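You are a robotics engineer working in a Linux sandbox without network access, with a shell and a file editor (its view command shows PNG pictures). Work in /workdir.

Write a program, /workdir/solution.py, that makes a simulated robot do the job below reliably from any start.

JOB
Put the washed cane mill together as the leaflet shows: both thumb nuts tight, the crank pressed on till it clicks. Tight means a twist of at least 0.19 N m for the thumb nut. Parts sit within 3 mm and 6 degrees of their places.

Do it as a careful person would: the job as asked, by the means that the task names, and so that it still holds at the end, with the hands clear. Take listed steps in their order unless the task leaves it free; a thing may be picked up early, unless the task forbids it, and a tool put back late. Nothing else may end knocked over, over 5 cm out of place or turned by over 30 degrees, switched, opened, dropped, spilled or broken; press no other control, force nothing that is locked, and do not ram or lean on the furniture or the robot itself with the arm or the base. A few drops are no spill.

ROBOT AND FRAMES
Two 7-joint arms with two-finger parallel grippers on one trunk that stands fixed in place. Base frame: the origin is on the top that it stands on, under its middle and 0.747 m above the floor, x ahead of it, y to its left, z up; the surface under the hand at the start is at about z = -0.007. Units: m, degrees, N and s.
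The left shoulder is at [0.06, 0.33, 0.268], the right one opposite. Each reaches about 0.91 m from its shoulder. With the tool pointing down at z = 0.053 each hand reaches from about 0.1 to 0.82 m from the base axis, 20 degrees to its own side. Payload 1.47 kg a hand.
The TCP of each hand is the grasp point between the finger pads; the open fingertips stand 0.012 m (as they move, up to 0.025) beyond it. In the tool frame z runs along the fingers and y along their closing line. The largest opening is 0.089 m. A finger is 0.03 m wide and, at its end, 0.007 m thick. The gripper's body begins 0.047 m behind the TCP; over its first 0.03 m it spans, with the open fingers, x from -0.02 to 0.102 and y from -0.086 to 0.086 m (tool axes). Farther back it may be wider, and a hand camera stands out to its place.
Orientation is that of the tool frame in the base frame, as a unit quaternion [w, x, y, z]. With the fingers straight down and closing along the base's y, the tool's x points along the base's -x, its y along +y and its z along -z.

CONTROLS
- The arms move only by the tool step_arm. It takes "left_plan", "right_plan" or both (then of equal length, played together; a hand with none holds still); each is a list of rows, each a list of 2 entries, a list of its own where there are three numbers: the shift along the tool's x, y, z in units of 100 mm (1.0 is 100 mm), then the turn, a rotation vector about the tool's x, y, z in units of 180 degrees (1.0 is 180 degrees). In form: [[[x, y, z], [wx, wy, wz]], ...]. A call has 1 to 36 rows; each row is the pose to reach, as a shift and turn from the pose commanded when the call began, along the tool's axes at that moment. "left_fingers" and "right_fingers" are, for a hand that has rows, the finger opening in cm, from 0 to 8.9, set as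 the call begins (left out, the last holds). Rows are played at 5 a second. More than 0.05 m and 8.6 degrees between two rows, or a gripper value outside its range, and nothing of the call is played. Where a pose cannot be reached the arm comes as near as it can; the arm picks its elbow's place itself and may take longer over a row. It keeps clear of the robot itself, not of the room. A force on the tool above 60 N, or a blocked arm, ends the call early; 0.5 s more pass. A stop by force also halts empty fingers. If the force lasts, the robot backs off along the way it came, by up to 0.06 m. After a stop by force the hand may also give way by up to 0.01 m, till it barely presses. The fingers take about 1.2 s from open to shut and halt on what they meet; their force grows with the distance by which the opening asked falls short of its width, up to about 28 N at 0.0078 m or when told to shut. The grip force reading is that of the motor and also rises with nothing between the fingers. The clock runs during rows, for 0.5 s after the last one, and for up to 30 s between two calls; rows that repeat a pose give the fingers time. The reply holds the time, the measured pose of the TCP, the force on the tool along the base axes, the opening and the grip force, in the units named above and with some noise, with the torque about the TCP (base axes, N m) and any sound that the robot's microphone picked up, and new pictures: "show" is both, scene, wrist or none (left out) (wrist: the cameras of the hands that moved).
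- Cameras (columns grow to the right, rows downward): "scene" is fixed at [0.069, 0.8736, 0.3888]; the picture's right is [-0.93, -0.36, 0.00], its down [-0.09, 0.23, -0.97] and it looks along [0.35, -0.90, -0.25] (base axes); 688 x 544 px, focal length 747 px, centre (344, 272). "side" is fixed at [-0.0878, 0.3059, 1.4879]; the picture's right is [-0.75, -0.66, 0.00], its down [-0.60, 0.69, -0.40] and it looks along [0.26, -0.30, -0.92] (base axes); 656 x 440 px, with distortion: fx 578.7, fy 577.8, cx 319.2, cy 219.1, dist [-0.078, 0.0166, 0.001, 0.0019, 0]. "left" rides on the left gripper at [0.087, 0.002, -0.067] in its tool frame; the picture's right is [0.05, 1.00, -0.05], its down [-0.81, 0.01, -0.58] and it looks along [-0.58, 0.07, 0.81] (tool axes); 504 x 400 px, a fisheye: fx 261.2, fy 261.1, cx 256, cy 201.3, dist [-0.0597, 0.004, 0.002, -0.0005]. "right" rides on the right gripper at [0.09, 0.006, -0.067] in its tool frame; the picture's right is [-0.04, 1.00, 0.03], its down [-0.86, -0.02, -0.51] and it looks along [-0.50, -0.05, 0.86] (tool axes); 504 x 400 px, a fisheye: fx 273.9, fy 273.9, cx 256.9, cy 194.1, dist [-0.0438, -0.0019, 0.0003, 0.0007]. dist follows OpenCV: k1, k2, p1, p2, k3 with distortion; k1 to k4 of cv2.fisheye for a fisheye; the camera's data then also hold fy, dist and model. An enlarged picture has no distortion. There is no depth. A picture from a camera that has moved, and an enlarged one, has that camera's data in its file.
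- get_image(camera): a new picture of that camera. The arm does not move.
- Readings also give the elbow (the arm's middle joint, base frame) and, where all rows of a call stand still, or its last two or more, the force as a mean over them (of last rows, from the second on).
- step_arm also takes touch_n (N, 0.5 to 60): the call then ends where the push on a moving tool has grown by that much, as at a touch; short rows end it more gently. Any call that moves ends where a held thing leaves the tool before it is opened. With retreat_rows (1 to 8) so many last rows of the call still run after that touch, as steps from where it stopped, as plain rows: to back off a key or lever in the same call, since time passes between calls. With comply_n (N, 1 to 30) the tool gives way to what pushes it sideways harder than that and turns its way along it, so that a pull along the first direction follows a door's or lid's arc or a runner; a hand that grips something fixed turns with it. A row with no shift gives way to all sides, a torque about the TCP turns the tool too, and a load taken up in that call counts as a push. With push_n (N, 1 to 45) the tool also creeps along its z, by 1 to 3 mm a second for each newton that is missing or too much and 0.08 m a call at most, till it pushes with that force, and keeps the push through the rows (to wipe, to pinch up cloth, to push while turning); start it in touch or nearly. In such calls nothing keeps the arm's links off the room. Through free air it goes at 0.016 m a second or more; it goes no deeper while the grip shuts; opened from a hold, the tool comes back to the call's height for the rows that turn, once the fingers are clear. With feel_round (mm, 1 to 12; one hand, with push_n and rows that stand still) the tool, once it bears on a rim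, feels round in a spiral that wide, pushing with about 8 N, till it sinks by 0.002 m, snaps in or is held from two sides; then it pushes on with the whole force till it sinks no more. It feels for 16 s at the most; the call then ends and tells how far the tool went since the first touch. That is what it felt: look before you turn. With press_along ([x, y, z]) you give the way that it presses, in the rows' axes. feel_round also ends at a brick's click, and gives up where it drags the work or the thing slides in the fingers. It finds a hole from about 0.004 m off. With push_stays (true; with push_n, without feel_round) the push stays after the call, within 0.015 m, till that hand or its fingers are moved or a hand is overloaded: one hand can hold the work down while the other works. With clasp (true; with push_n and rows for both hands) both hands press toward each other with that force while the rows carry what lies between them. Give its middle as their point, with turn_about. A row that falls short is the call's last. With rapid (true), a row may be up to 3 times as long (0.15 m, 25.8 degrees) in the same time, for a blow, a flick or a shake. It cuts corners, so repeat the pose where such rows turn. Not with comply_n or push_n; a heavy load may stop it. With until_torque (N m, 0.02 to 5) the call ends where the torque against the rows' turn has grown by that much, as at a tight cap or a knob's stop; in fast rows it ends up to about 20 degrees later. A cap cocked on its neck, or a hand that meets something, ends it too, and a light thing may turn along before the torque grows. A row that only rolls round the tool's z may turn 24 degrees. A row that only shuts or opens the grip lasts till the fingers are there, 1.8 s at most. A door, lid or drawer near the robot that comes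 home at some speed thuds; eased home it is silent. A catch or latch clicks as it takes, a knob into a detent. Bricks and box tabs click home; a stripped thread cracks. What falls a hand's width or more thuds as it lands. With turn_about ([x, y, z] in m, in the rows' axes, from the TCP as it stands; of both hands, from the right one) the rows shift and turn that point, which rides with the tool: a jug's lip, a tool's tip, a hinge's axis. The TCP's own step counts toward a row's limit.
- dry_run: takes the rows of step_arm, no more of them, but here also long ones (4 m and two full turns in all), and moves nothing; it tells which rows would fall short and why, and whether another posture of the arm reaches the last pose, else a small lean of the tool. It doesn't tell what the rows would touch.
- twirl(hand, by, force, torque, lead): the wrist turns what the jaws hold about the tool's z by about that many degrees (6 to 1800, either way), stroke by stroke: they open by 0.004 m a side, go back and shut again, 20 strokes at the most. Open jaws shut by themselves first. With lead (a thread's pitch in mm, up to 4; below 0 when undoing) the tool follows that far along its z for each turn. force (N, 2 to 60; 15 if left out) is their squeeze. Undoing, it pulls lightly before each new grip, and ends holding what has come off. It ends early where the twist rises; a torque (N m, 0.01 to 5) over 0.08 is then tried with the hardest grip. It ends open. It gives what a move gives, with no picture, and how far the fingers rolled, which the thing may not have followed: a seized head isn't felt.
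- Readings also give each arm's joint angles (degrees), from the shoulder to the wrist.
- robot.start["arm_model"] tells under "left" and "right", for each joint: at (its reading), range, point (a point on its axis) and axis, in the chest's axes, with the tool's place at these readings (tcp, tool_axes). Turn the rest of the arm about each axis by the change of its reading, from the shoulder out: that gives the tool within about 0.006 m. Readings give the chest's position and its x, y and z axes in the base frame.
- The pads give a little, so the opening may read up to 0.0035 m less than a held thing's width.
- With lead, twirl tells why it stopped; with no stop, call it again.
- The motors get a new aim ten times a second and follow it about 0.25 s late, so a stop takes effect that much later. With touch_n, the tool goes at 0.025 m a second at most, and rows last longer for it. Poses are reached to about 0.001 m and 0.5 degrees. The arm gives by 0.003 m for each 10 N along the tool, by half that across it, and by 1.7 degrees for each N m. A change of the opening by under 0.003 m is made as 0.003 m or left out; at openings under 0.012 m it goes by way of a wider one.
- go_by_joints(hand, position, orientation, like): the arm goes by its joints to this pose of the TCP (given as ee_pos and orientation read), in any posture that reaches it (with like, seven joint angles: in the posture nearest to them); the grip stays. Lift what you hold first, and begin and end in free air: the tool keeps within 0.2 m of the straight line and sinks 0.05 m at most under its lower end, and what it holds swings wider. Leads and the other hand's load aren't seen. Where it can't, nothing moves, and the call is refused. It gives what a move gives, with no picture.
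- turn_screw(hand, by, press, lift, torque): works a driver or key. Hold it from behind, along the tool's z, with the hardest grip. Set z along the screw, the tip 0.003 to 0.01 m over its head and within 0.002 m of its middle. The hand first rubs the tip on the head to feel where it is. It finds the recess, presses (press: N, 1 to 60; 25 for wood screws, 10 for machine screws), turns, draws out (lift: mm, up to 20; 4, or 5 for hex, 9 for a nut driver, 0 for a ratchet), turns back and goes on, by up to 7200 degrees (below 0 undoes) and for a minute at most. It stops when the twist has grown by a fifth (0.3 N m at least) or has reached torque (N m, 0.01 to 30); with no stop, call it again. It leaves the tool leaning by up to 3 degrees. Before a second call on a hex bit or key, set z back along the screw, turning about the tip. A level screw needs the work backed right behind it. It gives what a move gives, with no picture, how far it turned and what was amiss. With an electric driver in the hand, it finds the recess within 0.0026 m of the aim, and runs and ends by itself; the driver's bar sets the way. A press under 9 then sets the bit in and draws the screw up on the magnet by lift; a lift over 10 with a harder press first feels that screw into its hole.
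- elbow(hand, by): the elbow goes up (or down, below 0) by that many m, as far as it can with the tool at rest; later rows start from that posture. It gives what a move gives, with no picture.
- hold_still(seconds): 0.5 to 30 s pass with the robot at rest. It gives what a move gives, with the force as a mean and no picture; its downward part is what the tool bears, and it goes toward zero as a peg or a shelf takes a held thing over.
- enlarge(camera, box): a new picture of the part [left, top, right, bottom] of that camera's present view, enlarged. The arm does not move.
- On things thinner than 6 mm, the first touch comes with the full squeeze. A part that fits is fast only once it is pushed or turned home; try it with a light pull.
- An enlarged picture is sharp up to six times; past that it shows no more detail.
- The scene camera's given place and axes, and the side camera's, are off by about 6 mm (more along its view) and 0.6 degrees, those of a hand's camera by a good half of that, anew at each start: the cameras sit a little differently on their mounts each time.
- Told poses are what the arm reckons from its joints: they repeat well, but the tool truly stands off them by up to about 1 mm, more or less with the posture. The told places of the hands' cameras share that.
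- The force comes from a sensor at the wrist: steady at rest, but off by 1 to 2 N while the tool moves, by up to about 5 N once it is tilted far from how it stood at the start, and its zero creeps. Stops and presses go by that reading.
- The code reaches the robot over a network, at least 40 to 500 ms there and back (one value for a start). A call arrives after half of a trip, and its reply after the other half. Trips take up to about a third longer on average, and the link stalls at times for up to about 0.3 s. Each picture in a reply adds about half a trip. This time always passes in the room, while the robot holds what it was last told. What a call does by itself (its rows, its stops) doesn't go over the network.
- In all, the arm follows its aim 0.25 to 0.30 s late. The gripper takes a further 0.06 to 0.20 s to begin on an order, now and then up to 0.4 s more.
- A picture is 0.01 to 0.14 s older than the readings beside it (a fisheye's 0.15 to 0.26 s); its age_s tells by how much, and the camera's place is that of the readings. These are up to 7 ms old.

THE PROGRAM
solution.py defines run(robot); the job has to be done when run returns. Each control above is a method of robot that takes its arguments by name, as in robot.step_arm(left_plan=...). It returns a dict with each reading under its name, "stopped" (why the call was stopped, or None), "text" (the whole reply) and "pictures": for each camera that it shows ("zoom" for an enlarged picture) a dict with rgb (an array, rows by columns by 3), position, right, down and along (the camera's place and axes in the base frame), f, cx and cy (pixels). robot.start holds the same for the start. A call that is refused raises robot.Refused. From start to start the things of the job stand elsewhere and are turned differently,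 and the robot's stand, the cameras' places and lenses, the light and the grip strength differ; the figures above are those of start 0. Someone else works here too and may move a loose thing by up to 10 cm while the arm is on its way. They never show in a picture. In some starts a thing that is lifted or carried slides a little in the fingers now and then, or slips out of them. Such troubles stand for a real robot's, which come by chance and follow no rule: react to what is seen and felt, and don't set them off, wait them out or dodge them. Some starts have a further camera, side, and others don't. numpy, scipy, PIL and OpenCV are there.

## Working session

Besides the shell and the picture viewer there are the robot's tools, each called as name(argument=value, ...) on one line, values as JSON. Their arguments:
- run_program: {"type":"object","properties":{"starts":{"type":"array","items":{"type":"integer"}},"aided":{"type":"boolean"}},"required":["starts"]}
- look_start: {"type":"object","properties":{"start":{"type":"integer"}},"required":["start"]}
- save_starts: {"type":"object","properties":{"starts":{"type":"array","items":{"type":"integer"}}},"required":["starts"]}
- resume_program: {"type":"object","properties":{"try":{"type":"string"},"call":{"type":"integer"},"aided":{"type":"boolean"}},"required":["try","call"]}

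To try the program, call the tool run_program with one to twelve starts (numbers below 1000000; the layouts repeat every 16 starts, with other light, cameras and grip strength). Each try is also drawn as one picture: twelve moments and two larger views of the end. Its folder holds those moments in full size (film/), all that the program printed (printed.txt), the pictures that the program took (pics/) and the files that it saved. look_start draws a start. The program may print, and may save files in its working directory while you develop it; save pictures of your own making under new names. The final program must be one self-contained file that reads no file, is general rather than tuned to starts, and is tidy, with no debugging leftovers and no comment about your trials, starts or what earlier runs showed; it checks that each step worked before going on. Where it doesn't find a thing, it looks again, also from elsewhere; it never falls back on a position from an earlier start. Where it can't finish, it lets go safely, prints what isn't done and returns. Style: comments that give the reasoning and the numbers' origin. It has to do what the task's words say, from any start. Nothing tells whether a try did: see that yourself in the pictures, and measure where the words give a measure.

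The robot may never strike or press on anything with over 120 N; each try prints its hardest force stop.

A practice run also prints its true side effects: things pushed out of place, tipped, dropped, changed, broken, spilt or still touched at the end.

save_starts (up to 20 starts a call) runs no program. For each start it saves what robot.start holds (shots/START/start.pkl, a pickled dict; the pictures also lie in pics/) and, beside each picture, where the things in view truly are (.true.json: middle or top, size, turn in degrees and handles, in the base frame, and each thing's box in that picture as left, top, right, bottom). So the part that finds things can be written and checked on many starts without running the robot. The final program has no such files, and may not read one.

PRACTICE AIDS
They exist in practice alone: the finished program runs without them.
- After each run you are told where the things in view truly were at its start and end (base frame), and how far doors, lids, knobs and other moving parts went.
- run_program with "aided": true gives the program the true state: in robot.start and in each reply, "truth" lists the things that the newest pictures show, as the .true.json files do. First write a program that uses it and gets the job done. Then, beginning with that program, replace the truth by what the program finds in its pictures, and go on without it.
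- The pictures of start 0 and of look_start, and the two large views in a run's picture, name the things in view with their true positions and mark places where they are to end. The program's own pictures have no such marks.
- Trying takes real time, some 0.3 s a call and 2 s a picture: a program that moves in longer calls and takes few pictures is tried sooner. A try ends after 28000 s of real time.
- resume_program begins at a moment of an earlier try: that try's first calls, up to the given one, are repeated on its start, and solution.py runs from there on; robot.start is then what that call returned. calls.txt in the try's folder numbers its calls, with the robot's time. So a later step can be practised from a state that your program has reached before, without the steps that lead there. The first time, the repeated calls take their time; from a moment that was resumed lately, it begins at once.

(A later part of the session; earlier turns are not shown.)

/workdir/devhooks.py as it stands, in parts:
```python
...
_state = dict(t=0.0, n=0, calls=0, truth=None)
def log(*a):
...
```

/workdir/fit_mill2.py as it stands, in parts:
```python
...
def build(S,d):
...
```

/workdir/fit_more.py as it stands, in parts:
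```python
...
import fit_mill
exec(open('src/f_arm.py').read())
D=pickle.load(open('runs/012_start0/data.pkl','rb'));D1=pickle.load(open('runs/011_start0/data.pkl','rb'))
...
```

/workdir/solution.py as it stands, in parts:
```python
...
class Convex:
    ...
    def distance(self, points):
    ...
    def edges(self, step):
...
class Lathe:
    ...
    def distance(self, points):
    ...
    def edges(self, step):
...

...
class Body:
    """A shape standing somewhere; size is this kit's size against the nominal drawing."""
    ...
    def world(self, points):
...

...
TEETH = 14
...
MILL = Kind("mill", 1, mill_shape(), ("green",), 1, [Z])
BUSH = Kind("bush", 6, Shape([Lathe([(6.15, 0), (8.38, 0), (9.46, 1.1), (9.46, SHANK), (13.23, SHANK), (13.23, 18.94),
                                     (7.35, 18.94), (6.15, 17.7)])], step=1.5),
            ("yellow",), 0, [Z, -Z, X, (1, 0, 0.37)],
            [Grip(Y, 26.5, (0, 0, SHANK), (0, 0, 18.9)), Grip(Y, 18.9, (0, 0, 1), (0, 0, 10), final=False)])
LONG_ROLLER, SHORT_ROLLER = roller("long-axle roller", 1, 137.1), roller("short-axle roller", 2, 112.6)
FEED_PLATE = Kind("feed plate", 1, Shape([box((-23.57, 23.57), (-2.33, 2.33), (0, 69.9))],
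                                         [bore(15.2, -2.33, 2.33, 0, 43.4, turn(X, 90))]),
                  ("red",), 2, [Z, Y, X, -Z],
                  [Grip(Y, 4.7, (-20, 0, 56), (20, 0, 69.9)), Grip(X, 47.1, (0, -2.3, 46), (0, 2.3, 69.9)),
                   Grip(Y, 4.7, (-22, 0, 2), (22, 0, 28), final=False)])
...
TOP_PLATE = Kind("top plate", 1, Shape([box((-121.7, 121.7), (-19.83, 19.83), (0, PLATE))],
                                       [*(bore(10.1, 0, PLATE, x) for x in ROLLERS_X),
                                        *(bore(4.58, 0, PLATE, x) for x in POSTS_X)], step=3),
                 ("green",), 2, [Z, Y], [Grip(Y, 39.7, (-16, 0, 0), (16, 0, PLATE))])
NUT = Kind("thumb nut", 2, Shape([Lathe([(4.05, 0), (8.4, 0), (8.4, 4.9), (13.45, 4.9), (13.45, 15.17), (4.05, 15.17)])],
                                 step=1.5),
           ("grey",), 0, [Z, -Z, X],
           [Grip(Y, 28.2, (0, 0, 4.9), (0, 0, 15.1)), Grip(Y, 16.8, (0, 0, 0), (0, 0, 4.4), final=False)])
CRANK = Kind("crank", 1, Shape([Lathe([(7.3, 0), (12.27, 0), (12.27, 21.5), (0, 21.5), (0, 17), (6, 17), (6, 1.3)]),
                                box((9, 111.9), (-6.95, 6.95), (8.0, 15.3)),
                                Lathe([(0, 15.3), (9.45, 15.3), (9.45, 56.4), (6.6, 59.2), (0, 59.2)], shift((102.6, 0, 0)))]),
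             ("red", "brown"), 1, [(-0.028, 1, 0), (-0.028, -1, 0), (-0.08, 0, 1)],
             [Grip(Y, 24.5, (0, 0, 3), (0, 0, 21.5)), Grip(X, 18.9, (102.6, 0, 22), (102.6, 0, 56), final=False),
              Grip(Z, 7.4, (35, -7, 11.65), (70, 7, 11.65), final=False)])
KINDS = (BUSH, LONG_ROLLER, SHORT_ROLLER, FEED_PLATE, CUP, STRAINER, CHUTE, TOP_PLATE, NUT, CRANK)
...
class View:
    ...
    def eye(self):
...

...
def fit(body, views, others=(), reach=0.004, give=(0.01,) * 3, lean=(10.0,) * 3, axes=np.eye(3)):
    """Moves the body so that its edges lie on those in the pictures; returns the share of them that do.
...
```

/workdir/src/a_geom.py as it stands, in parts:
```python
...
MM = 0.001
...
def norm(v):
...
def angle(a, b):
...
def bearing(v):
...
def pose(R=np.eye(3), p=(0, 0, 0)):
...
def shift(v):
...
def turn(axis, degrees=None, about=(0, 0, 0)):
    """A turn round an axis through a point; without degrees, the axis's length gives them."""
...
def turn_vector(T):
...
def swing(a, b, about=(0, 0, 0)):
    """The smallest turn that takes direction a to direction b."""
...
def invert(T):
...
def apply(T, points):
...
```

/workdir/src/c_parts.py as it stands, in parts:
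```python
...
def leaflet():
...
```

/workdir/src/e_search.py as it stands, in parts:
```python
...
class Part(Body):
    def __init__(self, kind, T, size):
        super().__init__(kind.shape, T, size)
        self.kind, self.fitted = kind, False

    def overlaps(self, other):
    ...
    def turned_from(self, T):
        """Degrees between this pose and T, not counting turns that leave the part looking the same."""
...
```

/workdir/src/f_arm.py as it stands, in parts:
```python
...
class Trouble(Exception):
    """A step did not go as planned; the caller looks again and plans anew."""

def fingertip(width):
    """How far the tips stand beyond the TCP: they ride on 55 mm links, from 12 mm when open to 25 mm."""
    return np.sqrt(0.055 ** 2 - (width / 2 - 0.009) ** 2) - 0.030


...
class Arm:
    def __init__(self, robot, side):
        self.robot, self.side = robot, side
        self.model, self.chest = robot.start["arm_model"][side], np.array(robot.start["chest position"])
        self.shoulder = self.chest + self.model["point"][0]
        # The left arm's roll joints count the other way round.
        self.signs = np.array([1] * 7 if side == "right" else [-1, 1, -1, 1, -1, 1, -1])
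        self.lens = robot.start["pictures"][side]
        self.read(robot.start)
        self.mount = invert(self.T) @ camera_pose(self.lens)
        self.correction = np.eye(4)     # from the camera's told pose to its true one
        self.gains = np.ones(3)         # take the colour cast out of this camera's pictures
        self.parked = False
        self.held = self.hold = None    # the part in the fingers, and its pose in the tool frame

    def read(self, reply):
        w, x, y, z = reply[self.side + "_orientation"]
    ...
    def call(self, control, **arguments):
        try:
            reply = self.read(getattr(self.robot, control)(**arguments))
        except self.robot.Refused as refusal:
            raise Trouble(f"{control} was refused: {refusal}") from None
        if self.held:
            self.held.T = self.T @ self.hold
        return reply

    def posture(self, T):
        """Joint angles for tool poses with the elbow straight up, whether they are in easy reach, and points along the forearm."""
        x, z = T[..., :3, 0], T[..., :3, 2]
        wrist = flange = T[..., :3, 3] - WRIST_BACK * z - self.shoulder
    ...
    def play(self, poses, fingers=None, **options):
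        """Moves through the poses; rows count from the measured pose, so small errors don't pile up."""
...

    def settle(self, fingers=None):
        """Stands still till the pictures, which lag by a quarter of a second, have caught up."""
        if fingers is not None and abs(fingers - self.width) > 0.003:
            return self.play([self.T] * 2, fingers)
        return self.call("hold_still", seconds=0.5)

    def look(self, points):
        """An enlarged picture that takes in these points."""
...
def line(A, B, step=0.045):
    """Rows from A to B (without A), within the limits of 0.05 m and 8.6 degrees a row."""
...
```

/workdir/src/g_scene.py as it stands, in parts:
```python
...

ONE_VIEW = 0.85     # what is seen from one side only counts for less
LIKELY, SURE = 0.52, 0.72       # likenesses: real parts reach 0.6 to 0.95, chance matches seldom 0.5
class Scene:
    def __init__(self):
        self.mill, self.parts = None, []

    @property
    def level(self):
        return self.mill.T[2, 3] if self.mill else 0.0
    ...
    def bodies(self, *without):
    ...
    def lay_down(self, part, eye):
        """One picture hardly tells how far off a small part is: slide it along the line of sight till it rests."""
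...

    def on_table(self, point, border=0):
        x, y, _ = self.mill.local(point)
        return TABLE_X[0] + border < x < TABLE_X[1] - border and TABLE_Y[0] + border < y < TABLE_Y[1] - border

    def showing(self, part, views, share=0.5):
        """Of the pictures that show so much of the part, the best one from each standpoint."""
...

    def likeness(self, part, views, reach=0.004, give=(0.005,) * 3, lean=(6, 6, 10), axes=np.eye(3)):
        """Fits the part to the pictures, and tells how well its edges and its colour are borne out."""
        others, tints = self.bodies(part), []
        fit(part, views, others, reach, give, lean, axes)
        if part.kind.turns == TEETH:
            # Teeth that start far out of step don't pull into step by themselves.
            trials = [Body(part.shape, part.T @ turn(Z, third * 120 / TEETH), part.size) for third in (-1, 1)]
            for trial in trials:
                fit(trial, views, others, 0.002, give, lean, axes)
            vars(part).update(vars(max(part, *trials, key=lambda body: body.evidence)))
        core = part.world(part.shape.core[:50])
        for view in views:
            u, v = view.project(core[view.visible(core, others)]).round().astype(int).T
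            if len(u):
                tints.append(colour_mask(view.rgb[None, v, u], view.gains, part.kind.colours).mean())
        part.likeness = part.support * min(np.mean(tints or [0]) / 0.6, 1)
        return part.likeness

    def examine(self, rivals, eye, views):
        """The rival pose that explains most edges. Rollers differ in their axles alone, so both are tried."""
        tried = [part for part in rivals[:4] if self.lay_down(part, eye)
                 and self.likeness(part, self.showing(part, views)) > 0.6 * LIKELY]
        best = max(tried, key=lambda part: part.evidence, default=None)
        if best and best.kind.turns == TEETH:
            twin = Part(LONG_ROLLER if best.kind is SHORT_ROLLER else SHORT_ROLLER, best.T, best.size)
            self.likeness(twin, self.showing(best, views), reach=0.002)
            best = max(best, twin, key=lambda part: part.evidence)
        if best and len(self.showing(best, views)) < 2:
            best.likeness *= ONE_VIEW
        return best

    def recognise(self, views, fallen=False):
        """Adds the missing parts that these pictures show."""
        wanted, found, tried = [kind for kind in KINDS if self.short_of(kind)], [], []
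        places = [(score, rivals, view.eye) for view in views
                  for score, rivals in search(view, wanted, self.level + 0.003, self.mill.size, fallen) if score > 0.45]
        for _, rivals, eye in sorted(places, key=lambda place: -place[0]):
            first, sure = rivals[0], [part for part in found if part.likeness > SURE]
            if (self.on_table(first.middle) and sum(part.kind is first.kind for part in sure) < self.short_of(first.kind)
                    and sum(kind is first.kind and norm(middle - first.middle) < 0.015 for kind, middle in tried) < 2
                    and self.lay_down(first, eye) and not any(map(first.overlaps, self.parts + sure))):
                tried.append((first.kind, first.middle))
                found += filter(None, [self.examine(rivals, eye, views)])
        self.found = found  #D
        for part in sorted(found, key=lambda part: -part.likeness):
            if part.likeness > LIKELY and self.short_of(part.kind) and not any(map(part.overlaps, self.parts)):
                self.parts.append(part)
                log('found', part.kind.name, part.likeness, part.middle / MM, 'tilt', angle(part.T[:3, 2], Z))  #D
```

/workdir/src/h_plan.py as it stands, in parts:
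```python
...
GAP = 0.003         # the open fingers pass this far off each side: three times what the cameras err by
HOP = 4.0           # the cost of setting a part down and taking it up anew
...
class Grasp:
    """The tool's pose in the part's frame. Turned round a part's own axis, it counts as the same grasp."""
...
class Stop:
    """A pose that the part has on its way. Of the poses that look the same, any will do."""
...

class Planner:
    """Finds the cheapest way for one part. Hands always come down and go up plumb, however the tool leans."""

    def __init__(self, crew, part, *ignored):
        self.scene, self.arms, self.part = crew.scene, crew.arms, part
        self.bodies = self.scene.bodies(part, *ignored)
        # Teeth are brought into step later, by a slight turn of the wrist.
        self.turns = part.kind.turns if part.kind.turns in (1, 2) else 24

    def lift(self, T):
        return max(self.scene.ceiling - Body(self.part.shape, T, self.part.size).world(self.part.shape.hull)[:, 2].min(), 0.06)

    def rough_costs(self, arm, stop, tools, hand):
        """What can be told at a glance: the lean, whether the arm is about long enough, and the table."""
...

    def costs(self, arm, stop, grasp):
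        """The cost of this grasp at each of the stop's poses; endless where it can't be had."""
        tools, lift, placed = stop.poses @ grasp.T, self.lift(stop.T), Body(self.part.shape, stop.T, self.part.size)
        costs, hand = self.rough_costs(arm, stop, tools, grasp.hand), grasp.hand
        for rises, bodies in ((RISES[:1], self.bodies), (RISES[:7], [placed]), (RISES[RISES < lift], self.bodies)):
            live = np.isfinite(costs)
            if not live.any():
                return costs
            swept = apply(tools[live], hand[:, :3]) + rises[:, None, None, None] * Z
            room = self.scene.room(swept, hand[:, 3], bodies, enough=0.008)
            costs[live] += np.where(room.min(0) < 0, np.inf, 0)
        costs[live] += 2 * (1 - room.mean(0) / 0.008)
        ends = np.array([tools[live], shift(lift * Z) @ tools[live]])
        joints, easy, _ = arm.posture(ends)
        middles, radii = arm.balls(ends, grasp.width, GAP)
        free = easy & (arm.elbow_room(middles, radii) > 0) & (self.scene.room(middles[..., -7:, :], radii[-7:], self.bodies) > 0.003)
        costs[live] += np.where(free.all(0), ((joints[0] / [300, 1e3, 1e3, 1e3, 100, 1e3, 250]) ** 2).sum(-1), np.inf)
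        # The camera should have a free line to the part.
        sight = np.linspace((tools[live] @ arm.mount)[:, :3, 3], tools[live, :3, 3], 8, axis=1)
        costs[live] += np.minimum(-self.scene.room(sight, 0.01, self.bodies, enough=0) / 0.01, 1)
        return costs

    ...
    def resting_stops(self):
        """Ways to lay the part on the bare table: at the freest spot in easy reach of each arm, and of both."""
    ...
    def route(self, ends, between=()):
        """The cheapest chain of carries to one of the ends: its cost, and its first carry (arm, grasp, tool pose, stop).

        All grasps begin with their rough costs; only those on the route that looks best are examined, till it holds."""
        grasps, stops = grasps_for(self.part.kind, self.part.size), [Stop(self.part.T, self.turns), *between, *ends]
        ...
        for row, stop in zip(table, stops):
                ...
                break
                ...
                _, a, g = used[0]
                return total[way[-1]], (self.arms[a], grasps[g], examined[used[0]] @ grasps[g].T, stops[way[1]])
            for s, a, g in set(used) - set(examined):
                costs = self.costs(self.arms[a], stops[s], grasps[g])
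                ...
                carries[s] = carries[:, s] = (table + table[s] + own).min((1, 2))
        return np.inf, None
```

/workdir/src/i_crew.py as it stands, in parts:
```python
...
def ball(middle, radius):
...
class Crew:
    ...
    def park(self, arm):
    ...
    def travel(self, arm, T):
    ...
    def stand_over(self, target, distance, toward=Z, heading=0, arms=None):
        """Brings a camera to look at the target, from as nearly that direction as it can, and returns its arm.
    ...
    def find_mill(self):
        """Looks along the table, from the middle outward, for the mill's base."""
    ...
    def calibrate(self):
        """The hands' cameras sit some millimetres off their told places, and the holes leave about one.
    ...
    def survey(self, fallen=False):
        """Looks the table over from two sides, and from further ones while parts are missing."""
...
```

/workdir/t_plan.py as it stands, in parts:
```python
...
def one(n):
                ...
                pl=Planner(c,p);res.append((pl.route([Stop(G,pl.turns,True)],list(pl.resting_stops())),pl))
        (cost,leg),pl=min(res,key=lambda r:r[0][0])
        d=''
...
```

```bash
cd /workdir && python3 - <<'E'
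s=open('src/f_arm.py').read()
s=s.replace('''        self.held = self.hold = None    # the part in the fingers, and its pose in the tool frame
''','''        self.held = self.hold = None    # the part in the fingers, and its pose in the tool frame
        self.grasp = None
''')
s=s.replace('''        if self.held:
            self.held.T = self.T @ self.hold
        return reply
''','''        if self.held:
            self.held.T = self.T @ self.hold
            if "left the tool" in (reply["stopped"] or "") or self.width < 0.4 * self.grasp.width:
                part, self.held = self.held, None
                raise Lost(part, "slipped out of the fingers")
        return reply
''')
s=s.replace('''def fingertip(width):''','''class Lost(Trouble):
    def __init__(self, part, how):
        super().__init__(f"the {part.kind.name} {how}")
        self.part = part


def fingertip(width):''')
s=s.replace('''    def settle(self, fingers=None):''','''    def move(self, T, step=0.012, **options):
        """A straight move that must get through. At 12 mm a row, a blow would end below 120 N:
        60 N at the stop, and 50 N more for the 15 mm that the arm runs on."""
        if stopped := self.play(line(self.T, T, step) + [T], **options)["stopped"]:
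            raise Trouble(stopped)

    def rise(self, height):
        self.move(shift(height * Z) @ self.T)

    def home_in(self, T):
        """A move ends up to a millimetre off; one or two more take most of that out."""
        for _ in range(3):
            log('home', (self.T[:3, 3] - T[:3, 3]) / MM, turn_vector(self.T @ invert(T)))  #D
            if norm(self.T[:3, 3] - T[:3, 3]) > 0.00025 or norm(turn_vector(self.T @ invert(T))) > 0.2:
                self.move(T)

    def feel_to(self, T, force):
        """Creeps toward T at 10 mm a second, and tells whether something pushed back on the way."""
        return bool(self.play(line(self.T, T, 0.002), touch_n=force)["stopped"])

    def settle(self, fingers=None):''')
open('src/f_arm.py','w').write(s)

s=open('src/e_search.py').read()
s=s.replace('''        self.kind, self.fitted = kind, False
''','''        self.kind, self.fitted, self.likeness = kind, False, 1.0

    @property
    def bottom(self):
        return self.world(self.shape.hull)[:, 2].min()

    def twin(self):
        """What is easily taken for this part: a roller with the other axle, or the part itself upside down."""
        if self.kind.turns == TEETH:
            return Part(LONG_ROLLER if self.kind is SHORT_ROLLER else SHORT_ROLLER, self.T, self.size)
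        if not self.kind.turns or self.kind is FEED_PLATE:
            return Part(self.kind, turn(self.T[:3, 0], 180, self.middle) @ self.T, self.size)
        return None

    def square_up(self):
        """A part that stands upright to within a millimetre at its rim does so exactly."""
        if np.radians(angle(self.T[:3, 2], Z)) * self.radius < 0.001:
            self.T = swing(self.T[:3, 2], Z, self.middle) @ self.T
''')
open('src/e_search.py','w').write(s)

s=open('src/g_scene.py').read()
s=s.replace('''        self.mill, self.parts = None, []
''','''        self.mill, self.parts = None, []
        self.lost = []      # where parts were last seen that have not been looked for since
        self.doubts = []    # finds that came to nothing
''')
s=s.replace('''    def on_table(self''','''    def loose(self):
        return [part for part in self.parts if not part.fitted]

    def forget(self, part):
        self.parts.remove(part)
        self.lost.append(np.r_[part.middle[:2], self.level])
        self.doubts.append(part)

    def on_table(self''')
a=s.index("    def examine(");b=s.index("    def recognise(")
s=s[:a]+'''    def true_twin(self, part, views):
        """The part as it was just fitted, or its twin if that explains clearly more edges."""
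        if twin := part.twin():
            self.likeness(twin, views, reach=0.002, instead_of=part)
            if twin.evidence > part.evidence + 0.02 * part.seen:
                return twin
        return part

    def examine(self, rivals, eye, views):
        """The rival pose that explains most edges."""
        tried = [part for part in rivals[:4] if self.lay_down(part, eye)
                 and self.likeness(part, self.showing(part, views)) > 0.6 * LIKELY]
        if not tried:
            return None
        best = max(tried, key=lambda part: part.evidence)
        views = self.showing(best, views)
        best = self.true_twin(best, views)
        doubts = sum(part.kind is best.kind and norm(part.middle - best.middle) < 0.008 for part in self.doubts)
        best.likeness *= DOUBT ** (doubts + (len(views) < 2))
        return best

    def review(self, view, *without):
        """Checks the loose parts that the picture ought to show, and tells whether they all lie as they did."""
        unchanged = True
        for part in self.loose():
            if part not in without and self.showing(part, [view], 0.7):
                seen = Part(part.kind, part.T, part.size)
                self.likeness(seen, [view], give=(0.005, 0.005, 0.0005), lean=(2, 2, 10), instead_of=part)
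                log('review', part.kind.name, seen.likeness, 'was', part.likeness, (seen.middle - part.middle) / MM)  #D
                if seen.likeness < 0.6 * min(part.likeness, SURE):
                    self.forget(part)
                    unchanged = False
                elif norm(seen.middle - part.middle) > 0.004:
                    part.T, unchanged = seen.T, False
        return unchanged

'''+s[b:]
s=s.replace("ONE_VIEW = 0.85     # what is seen from one side only counts for less","DOUBT = 0.87        # a find counts for less if seen from one side only, or if it came to nothing before")
s=s.replace("give=(0.005,) * 3, lean=(6, 6, 10), axes=np.eye(3)):","give=(0.005, 0.005, 0.002), lean=(6, 6, 10), axes=np.eye(3), instead_of=None):")
s=s.replace("others, tints = self.bodies(part), []","others, tints = self.bodies(part, instead_of), []")
open('src/g_scene.py','w').write(s)

s=open('src/i_crew.py').read()
s=s.rstrip('\n')+'''

    def seek(self):
        """Looks round the places where parts went missing: they may have been moved by 0.1 m, or have rolled."""
        scene = self.scene
        while scene.lost:
            place, views = scene.lost.pop(), []
            for sides in (((0, -0.3), (0, 0.3)), ((-0.3, 0), (0.3, 0))):
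                if any(map(scene.short_of, KINDS)):
                    for side in sides:
                        arm = self.stand_over(place, 0.45, (*side, 1))
                        views += [arm.look(ball(place + (x, y, 0), 0.14)) for x in (-0.07, 0.07) for y in (-0.07, 0.07)]
                    scene.recognise(views, fallen=True)


'''
open('src/i_crew.py','w').write(s)

s=open('src/h_plan.py').read()
s=s.replace('''self.scene.ceiling - Body(self.part.shape, T, self.part.size).world(self.part.shape.hull)[:, 2].min()''','''self.scene.ceiling - Part(self.part.kind, T, self.part.size).bottom''')
s=s.replace('''                return total[way[-1]], (self.arms[a], grasps[g], examined[used[0]] @ grasps[g].T, stops[way[1]])
''','''                return Carry(total[way[-1]], self, self.arms[a], grasps[g], examined[used[0]] @ grasps[g].T, stops[way[1]])
''').replace("        return np.inf, None\n","        return Carry(np.inf)\n")
s=s.replace('''        """The cheapest chain of carries to one of the ends: its cost, and its first carry (arm, grasp, tool pose, stop).
''','''        """The first carry of the cheapest chain that leads to one of the ends.
''')
s=s.replace('''class Planner:''','''# The cost of a whole route, and its first leg: the arm takes the part with its tool at `tool` and brings it to `stop`.
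Carry = collections.namedtuple("Carry", "cost planner arm grasp tool stop", defaults=[None] * 5)


def cheapest(carries):
    return min(carries, key=lambda carry: carry.cost, default=Carry(np.inf))


class Planner:''')
open('src/h_plan.py','w').write(s)
s=open('src/a_geom.py').read()
open('src/a_geom.py','w').write("import collections\n"+s)
s=open('t_plan.py').read()
s=s.replace("(cost,leg),pl=min(res,key=lambda r:r[0][0])","(cost,leg,*_),pl=min(res,key=lambda r:r[0][0])")
open('t_plan.py','w').write(s)
E
cat > src/j_job.py <<'E'
# ----------------------------------------------------------------------------
# The job
# ----------------------------------------------------------------------------

HOVER = 0.007       # the last look is taken this far above the first possible touch
SEATED = 0.0018     # a part that stops within this of its depth is home; the job allows 3 mm
PITCH = 1.25
TIGHT = 0.26


class Job(Crew):
    def __init__(self, robot):
        super().__init__(robot)
        self.steps = leaflet()

    def goal(self, step):
        mill = self.scene.mill
        return pose(mill.T[:3, :3], mill.world(step.place))

    def choose(self, step):
        """The next carry toward this step: straight to its place, by way of the table, or to clear the way."""
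        planners = [Planner(self, part) for part in self.scene.loose() if part.kind is step.kind]
        if not planners:
            raise Trouble(f"no {step.kind.name} is to be seen")
        goal = Stop(self.goal(step), planners[0].turns, final=True)
        carry = cheapest(planner.route([goal]) for planner in planners)
        if carry.cost > 2 * HOP + 2:
            carry = cheapest(planner.route([goal], list(planner.resting_stops())) for planner in planners)
        if carry.arm:
            return carry
        wanted = planners[0].part
        ends = np.vstack([Body(wanted.shape, T, wanted.size).world(wanted.shape.skin) for T in (wanted.T, goal.T)])
        for other in sorted(set(self.scene.loose()) - {wanted}, key=lambda other: other.distance(ends).min())[:4]:
            without, mover = Planner(self, wanted, other), Planner(self, other)
            if without.route([goal], list(without.resting_stops())).arm and (carry := mover.route(list(mover.resting_stops()))).arm:
                return carry
        raise Trouble(f"the fingers can't get at the {step.kind.name}")

    def locate(self, part, views):
        """Fits a part that lies on the table to close pictures; returns the move from its former pose."""
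        before, middle = part.T, part.middle
        if self.scene.likeness(part, views, reach=0.003, give=(0.003, 0.003, 0.0015)) < 0.8 * LIKELY:
            log('gone?', part.likeness, part.support, part.seen)  #D
            raise Lost(part, "isn't where it was seen")
        log('locate', part.kind.name, part.likeness, part.seen, (part.middle - middle) / MM, 'tilt', angle(part.T[:3, 2], Z), 'z', (part.bottom - self.scene.level) / MM)  #D
        if (twin := self.scene.true_twin(part, views)) is not part:
            self.scene.parts[self.scene.parts.index(part)] = twin
            raise Trouble(f"the {part.kind.name} looks different from near by")
        part.square_up()
        if part.kind.turns in (1, 2):
            return part.T @ invert(before)
        return shift(part.middle - middle) @ swing(before[:3, 2], part.T[:3, 2], middle)

    def take(self, carry):
        scene, part, arm, grasp, tool = self.scene, carry.planner.part, carry.arm, carry.grasp, carry.tool
        lift = carry.planner.lift(part.T)
        self.travel(arm, shift(lift * Z) @ tool)
        arm.settle(grasp.width + 2 * GAP)
        # The last look comes with the pads' corners 15 mm above the part's top: someone may have moved it till then.
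        tips = apply(tool, fingertip(grasp.width) * Z)[2] - 0.016 * abs(tool[2, 0])
        views = []
        for height in (lift, part.world(part.shape.skin)[:, 2].max() + 0.015 - tips):
            if height < lift:
                arm.move(shift(height * Z) @ tool)
            if not scene.review(arm.look(ball(part.middle, 0.06 + height / 2)), part):
                raise Trouble("something has been moved")
            views += scene.showing(part, [arm.look(ball(part.middle, 1.2 * part.radius))], 0.3)
            if views:
                tool = self.locate(part, views) @ tool
        arm.home_in(shift(height * Z) @ tool)
        arm.move(tool, touch_n=6)
        arm.home_in(tool)
        arm.settle(0)
        log('closed', arm.width / MM, 'for', grasp.width / MM, arm.force)  #D
        if not -0.004 < arm.width - grasp.width < 0.003:
            arm.settle(max(arm.width, grasp.width) + 2 * GAP)
            raise Lost(part, "isn't between the fingers")
        # The pads have centred the part and squared it up, so it sits as planned.
        arm.held, arm.hold, arm.grasp = part, invert(tool) @ part.T, grasp
        arm.rise(lift)
        self.measure_hold(arm)

    def measure_hold(self, arm):
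        """Sees how the part sits in the hand. It can slide along the pads and pivot round their closing line."""
        part, before = arm.held, arm.held.T
        view, axes = arm.look(ball(part.middle, 1.2 * part.radius + 0.003)), arm.T[:3, :3]
        pivot = part.world(arm.grasp.grip.corners.mean(0))

        def tried(move):
            trial = Part(part.kind, move @ before, part.size)
            self.scene.likeness(trial, [view], 0.003, (0.002, 0.0004, 0.001), (1, 3, 2), axes, instead_of=part)
            return trial

        best = tried(np.eye(4))
        if best.likeness < LIKELY:
            moves = [shift(axes @ (x, 0, z)) for x in (-0.005, 0, 0.005) for z in (-0.005, 0, 0.005, 0.01)]
            moves += [turn(axes[:, 1], degrees, pivot) for degrees in np.arange(-45, 46, np.degrees(0.005 / part.radius))]
            best = max(map(tried, moves), key=lambda trial: trial.likeness)
        log('hold', best.likeness, best.seen, (best.middle - part.middle) @ axes / MM, turn_vector(best.T @ invert(before)) @ axes)  #D
        if best.likeness > 0.8 * LIKELY:
            part.T, arm.hold = best.T, invert(arm.T) @ best.T

    def bring(self, arm, stops):
        """Carries the held part to above the best of these stops, and returns the pose that it is to have there."""
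        planner, grasp = Planner(self, arm.held), Grasp(arm.grasp.grip, invert(arm.hold), arm.grasp.width)
        costs = np.concatenate([planner.costs(arm, stop, grasp, slack=0.001) for stop in stops])
        if np.isinf(costs.min()):
            raise Trouble(f"the {arm.held.kind.name} can't be put there as it is held")
        T = np.concatenate([stop.poses for stop in stops])[costs.argmin()]
        self.travel(arm, shift(planner.lift(T) * Z) @ T @ grasp.T)
        arm.settle()
        self.measure_hold(arm)
        if not self.scene.review(arm.look(ball(np.r_[T[:2, 3], self.scene.level], 0.15)), arm.held):
            raise Trouble("something has been moved")
        return T

    def let_go(self, arm):
        part, arm.held = arm.held, None
        arm.settle(arm.grasp.width + 2 * GAP)
        return part

    def set_down(self, arm, stops):
        T = self.bring(arm, stops)
        arm.move(shift(0.012 * Z) @ T @ invert(arm.hold))
        self.measure_hold(arm)
        arm.home_in(shift(0.004 * Z) @ T @ invert(arm.hold))
        arm.feel_to(shift(-0.003 * Z) @ T @ invert(arm.hold), 3)
        log('down', (arm.held.T[:3, 3] - T[:3, 3]) / MM, arm.force)  #D
        self.let_go(arm)
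        self.withdraw(arm)

    def withdraw(self, arm):
        height = self.scene.ceiling - min(arm.T[2, 3] - 0.03, arm.held.bottom if arm.held else np.inf)
        if height > 0.003:
            arm.rise(height)

    def as_seen(self, arm, step, T):
        """The arm stands up to a millimetre off its readings, and its camera with it.
        So the place is found again in that camera, from the mill round it."""
        scene = self.scene
        plate = next(s for s in self.steps if s.kind is TOP_PLATE)
        on_plate = plate.part and step.kind in (BUSH, CRANK)
        host, nominal = (plate.part, self.goal(plate)) if on_plate else (scene.mill, scene.mill.T)
        seen, view = Part(host.kind, nominal, host.size), arm.look(ball(T[:3, 3], 0.065))
        support = fit(seen, [view], scene.bodies(host), 0.003, (0.001, 0.001, 0.0005), (0.15, 0.15, 0.3))
        log('host', support, seen.seen, ((seen.T @ invert(nominal) @ T)[:3, 3] - T[:3, 3]) / MM)  #D
        return seen.T @ invert(nominal) @ T if support > 0.45 and seen.seen > 50 else T

    def fit_part(self, arm, step, stop):
        scene, part, aside = self.scene, arm.held, np.zeros(3)
        if step.kind is SHORT_ROLLER:
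            # Its teeth must meet the gaps of the middle roller's, and its body passes those by only a millimetre.
            middle = next(s.part for s in self.steps if s.kind is LONG_ROLLER)
            stop = Stop(stop.T @ turn(Z, 180 / TEETH - bearing(middle.T[:3, 0] @ scene.mill.T[:3, :3])), TEETH, final=True)
            aside = 0.004 * np.sign(step.place[0]) * scene.mill.T[:3, 0]
        T = self.bring(arm, [stop])
        above = shift((step.entry * part.size * MM + HOVER) * Z)
        arm.home_in(shift(aside + (part.T[2, 3] - T[2, 3]) * Z) @ T @ invert(arm.hold))
        arm.move(shift(aside) @ above @ T @ invert(arm.hold))
        for _ in range(3):
            self.measure_hold(arm)
            place = self.as_seen(arm, step, T)
            arm.home_in(shift(-0.004 * Z) @ above @ place @ invert(arm.hold))
            if self.insert(arm, step, place):
                break
            arm.move(above @ place @ invert(arm.hold))
        else:
            raise Trouble(f"the {part.kind.name} won't go in")
        if step.kind is NUT:
            self.screw_on(arm, place)
        self.let_go(arm)
        if step.kind is CRANK:
            self.press_on(arm, part, place)
        arm.rise(0.035)
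        self.confirm(arm, step, part, place)
        self.withdraw(arm)

    def insert(self, arm, step, place):
        """Lowers the held part into its place, feeling round for it if need be; tells whether it went in."""
        arm.feel_to(shift(-0.0015 * Z) @ place @ invert(arm.hold), 6)
        log('in', (arm.held.T[:3, 3] - place[:3, 3]) / MM, arm.force)  #D
        if step.kind in (NUT, CRANK):
            return True
        if arm.held.T[2, 3] > place[2, 3] + SEATED:
            arm.play([arm.T] * 3, push_n=10, feel_round=3, press_along=(-arm.T[2, :3]).tolist())
            log('felt', (arm.held.T[:3, 3] - place[:3, 3]) / MM, arm.force)  #D
        return arm.held.T[2, 3] < place[2, 3] + SEATED

    def screw_on(self, arm, place):
        part, arm.held = arm.held, None
        for _ in range(6):
            reply = arm.call("twirl", hand=arm.side, by=1080, force=15, torque=TIGHT, lead=PITCH)
            log('twirl', reply['stopped'], ((arm.T @ arm.hold)[:3, 3] - place[:3, 3]) / MM, arm.force, arm.torque)  #D
            if reply["stopped"]:
                break
        part.T = place

    def press_on(self, arm, part, place):
        pass

    def confirm(self, arm, step, part, place):
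        part.T = pose(part.T[:3, :3], place[:3, 3])
        view = arm.look(ball(part.middle, 1.2 * part.radius))
        likeness = self.scene.likeness(part, [view], give=(0.001, 0.001, 0.003), lean=(2, 2, 5))
        log('confirm', step.name, likeness, part.seen, (part.T[:3, 3] - place[:3, 3]) / MM, part.turned_from(place))  #D
        step.part, part.fitted = part, True

    def advance(self, step):
        self.seek()
        if not any(part.kind is step.kind for part in self.scene.loose()):
            self.survey(fallen=True)
        self.checkpoint()  #D
        carry = self.choose(step)
        log('== carry', step.name, '|', carry.planner.part.kind.name, carry.planner.part.middle / MM, carry.arm.side, 'cost', carry.cost, 'w', carry.grasp.grip.width, 'lean', angle(carry.tool[:3, 2], -Z), angle((carry.stop.T @ carry.grasp.T)[:3, 2], -Z), 'final' if carry.stop.final else carry.stop.T[:3, 3])  #D
        self.take(carry)
        if carry.stop.final:
            self.fit_part(carry.arm, step, carry.stop)
        else:
            self.set_down(carry.arm, [carry.stop])

    def recover(self, trouble):
        print("Trouble:", trouble)
        log('TROUBLE', trouble)  #D
        if isinstance(trouble, Lost):
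            self.scene.forget(trouble.part)
        for arm in self.arms:
            self.withdraw(arm)
            if arm.held:
                self.set_down(arm, list(Planner(self, arm.held).resting_stops()))

    def look_round(self):
        for arm in sorted(self.arms, key=lambda arm: -arm.T[1, 3] * np.sign(arm.shoulder[1])):
            self.park(arm)
        self.find_mill()
        self.calibrate()
        self.survey()

    def assemble(self):
        for step in self.steps:
            for _ in range(8):
                if not step.part:
                    try:
                        self.advance(step)
                    except Trouble as trouble:
                        self.recover(trouble)
            if not step.part:
                return


def run(robot):
    job = Job(robot)
    job.look_round()
    job.assemble()
    for arm in job.arms:
        job.park(arm)
E
python3 - <<'E'
s=open('/workdir/src/h_plan.py').read()
s=s.replace('''    def costs(self, arm, stop, grasp):
        """The cost of this grasp at each of the stop's poses; endless where it can't be had."""
''','''    def costs(self, arm, stop, grasp, slack=0.0):
        """The cost of this grasp at each of the stop's poses; endless where it can't be had. Slack lessens the clearances."""
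''')
s=s.replace('''        costs, hand = self.rough_costs(arm, stop, tools, grasp.hand), grasp.hand
''','''        hand = grasp.hand - (0, 0, 0, slack)
        costs = self.rough_costs(arm, stop, tools, hand)
''')
open('/workdir/src/h_plan.py','w').write(s)
E
cat >> devhooks.py <<'E'
# checkpoints: state before each carry, for resume_program (RESUME = path of a ck file)
import os as _os
RESUME = None
def _checkpoint(self):
    sc = self.scene
    pickle.dump(dict(calls=_state['calls'], M=sc.mill.T, size=sc.mill.size, parts=[(p.kind.name, p.T, p.fitted, p.likeness) for p in sc.parts],
                     steps=[sc.parts.index(s.part) if s.part else None for s in self.steps],
                     arms=[dict(mount=a.mount, correction=a.correction, gains=a.gains, parked=a.parked) for a in self.arms]), open(f"ck{_state['calls']}.pkl", 'wb'))
    if not _os.path.exists('start.pkl'):
        st = self.arms[0].robot.start
        pickle.dump(dict(arm_model=st['arm_model'], pictures={s: st['pictures'][s] for s in ('left', 'right')}), open('start.pkl', 'wb'))
Job.checkpoint = _checkpoint
def restore(job, f):
    ck = pickle.load(open(f, 'rb')); sc = job.scene; sc.mill = Part(MILL, ck['M'], ck['size']); K = {k.name: k for k in KINDS}
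    for k, T, fitted, like in ck['parts']:
        p = Part(K[k], T, ck['size']); p.fitted, p.likeness = fitted, like; sc.parts.append(p)
    for s, i in zip(job.steps, ck['steps']): s.part = None if i is None else sc.parts[i]
    for a, d in zip(job.arms, ck['arms']): vars(a).update(d)
    _state['calls'] = ck['calls']
_init, _look_round, _advance = Job.__init__, Job.look_round, Job.advance
def _dinit(self, robot):
    if RESUME: robot.start.update(pickle.load(open(_os.path.dirname(RESUME) + '/start.pkl', 'rb')))
    _init(self, robot)
Job.__init__ = _dinit
Job.look_round = lambda self: restore(self, RESUME) if RESUME else _look_round(self)
UPTO = 99
class _Enough(Exception): pass
def _dadvance(self, step):
    if self.steps.index(step) >= UPTO: raise _Enough
    _advance(self, step)
Job.advance = _dadvance
E
cat > devtail.py <<'E'

_run = run
def run(robot):
    try:
        _run(robot)
    except _Enough:
        pass
    except Exception:
        log('CRASH', _tb.format_exc()); print('CRASH')
    log('END')
E
cat > build.sh <<'E'
#!/bin/bash
# build.sh dev ["python lines"]  |  build.sh final
cd /workdir
if [ "$1" = final ]; then cat src/*.py | grep -v '#D$' > solution.py
else (cat src/*.py devhooks.py; echo "$2"; cat devtail.py) > solution.py; fi
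python3 -c "import solution" && wc -l solution.py
E
chmod +x build.sh; ./build.sh dev "UPTO=6"
```

```text
1756 solution.py
```

run_program(starts=[1], aided=true)

```text
start 1: the program ran to its end; ended at 1205 s after 1050 calls; force stops 0; side effects: none; picture: runs/017_start1/film.png
truly, at the start (base frame, m): short-axle roller middle [0.089, 0.13, 0.053], turned 12.0 degrees; long-axle roller middle [0.219, 0.014, 0.075], turned -109.0 degrees; short-axle roller middle [0.289, 0.553, 0.053], turned -75.0 degrees; flanged bush middle [0.191, 0.316, 0.006], turned 132.0 degrees; flanged bush middle [0.547, 0.375, 0.006], turned 175.0 degrees; flanged bush middle [0.42, 0.178, 0.006], turned -106.0 degrees; flanged bush middle [0.236, 0.309, 0.006], turned -1.0 degrees; flanged bush middle [0.547, 0.487, 0.006], turned -101.0 degrees; flanged bush middle [0.513, 0.005, 0.006], turned -169.0 degrees; mill top plate middle [0.236, -0.216, 0.017], turned -100.0 degrees; feed plate middle [0.368, -0.256, 0.037], turned -91.0 degrees; juice chute middle [0.319, -0.145, 0.011], turned -81.0 degrees; tasting cup middle [0.105, -0.15, 0.012], turned -45.0 degrees; juice strainer middle [0.434, -0.3, 0.01], turned 173.0 degrees; thumb nut middle [0.229, 0.18, 0.004], turned 131.0 degrees; thumb nut middle [0.3, -0.39, 0.004], turned 163.0 degrees
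truly, at the end (base frame, m): short-axle roller middle [0.334, 0.033, 0.092], turned 24.0 degrees; long-axle roller middle [0.34, 0.086, 0.104], turned -74.0 degrees; short-axle roller middle [0.344, 0.138, 0.092], turned -156.0 degrees; flanged bush middle [0.191, 0.316, 0.006], turned 132.0 degrees; flanged bush middle [0.34, 0.086, 0.042], turned 141.0 degrees; flanged bush middle [0.42, 0.178, 0.006], turned -106.0 degrees; flanged bush middle [0.236, 0.309, 0.006], turned -1.0 degrees; flanged bush middle [0.334, 0.033, 0.042], turned -166.0 degrees; flanged bush middle [0.345, 0.138, 0.042], turned -140.0 degrees; mill top plate middle [0.236, -0.216, 0.017], turned -100.0 degrees; feed plate middle [0.368, -0.256, 0.037], turned -91.0 degrees; juice chute middle [0.319, -0.145, 0.011], turned -81.0 degrees; tasting cup middle [0.105, -0.15, 0.012], turned -45.0 degrees; juice strainer middle [0.434, -0.3, 0.01], turned 173.0 degrees; thumb nut middle [0.229, 0.18, 0.004], turned 131.0 degrees; thumb nut middle [0.3, -0.39, 0.004], turned 163.0 degrees
Trouble: the bush won't go in
Trouble: the bush won't go in
Trouble: no long-axle roller is to be seen
Trouble: no long-axle roller is to be seen
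```

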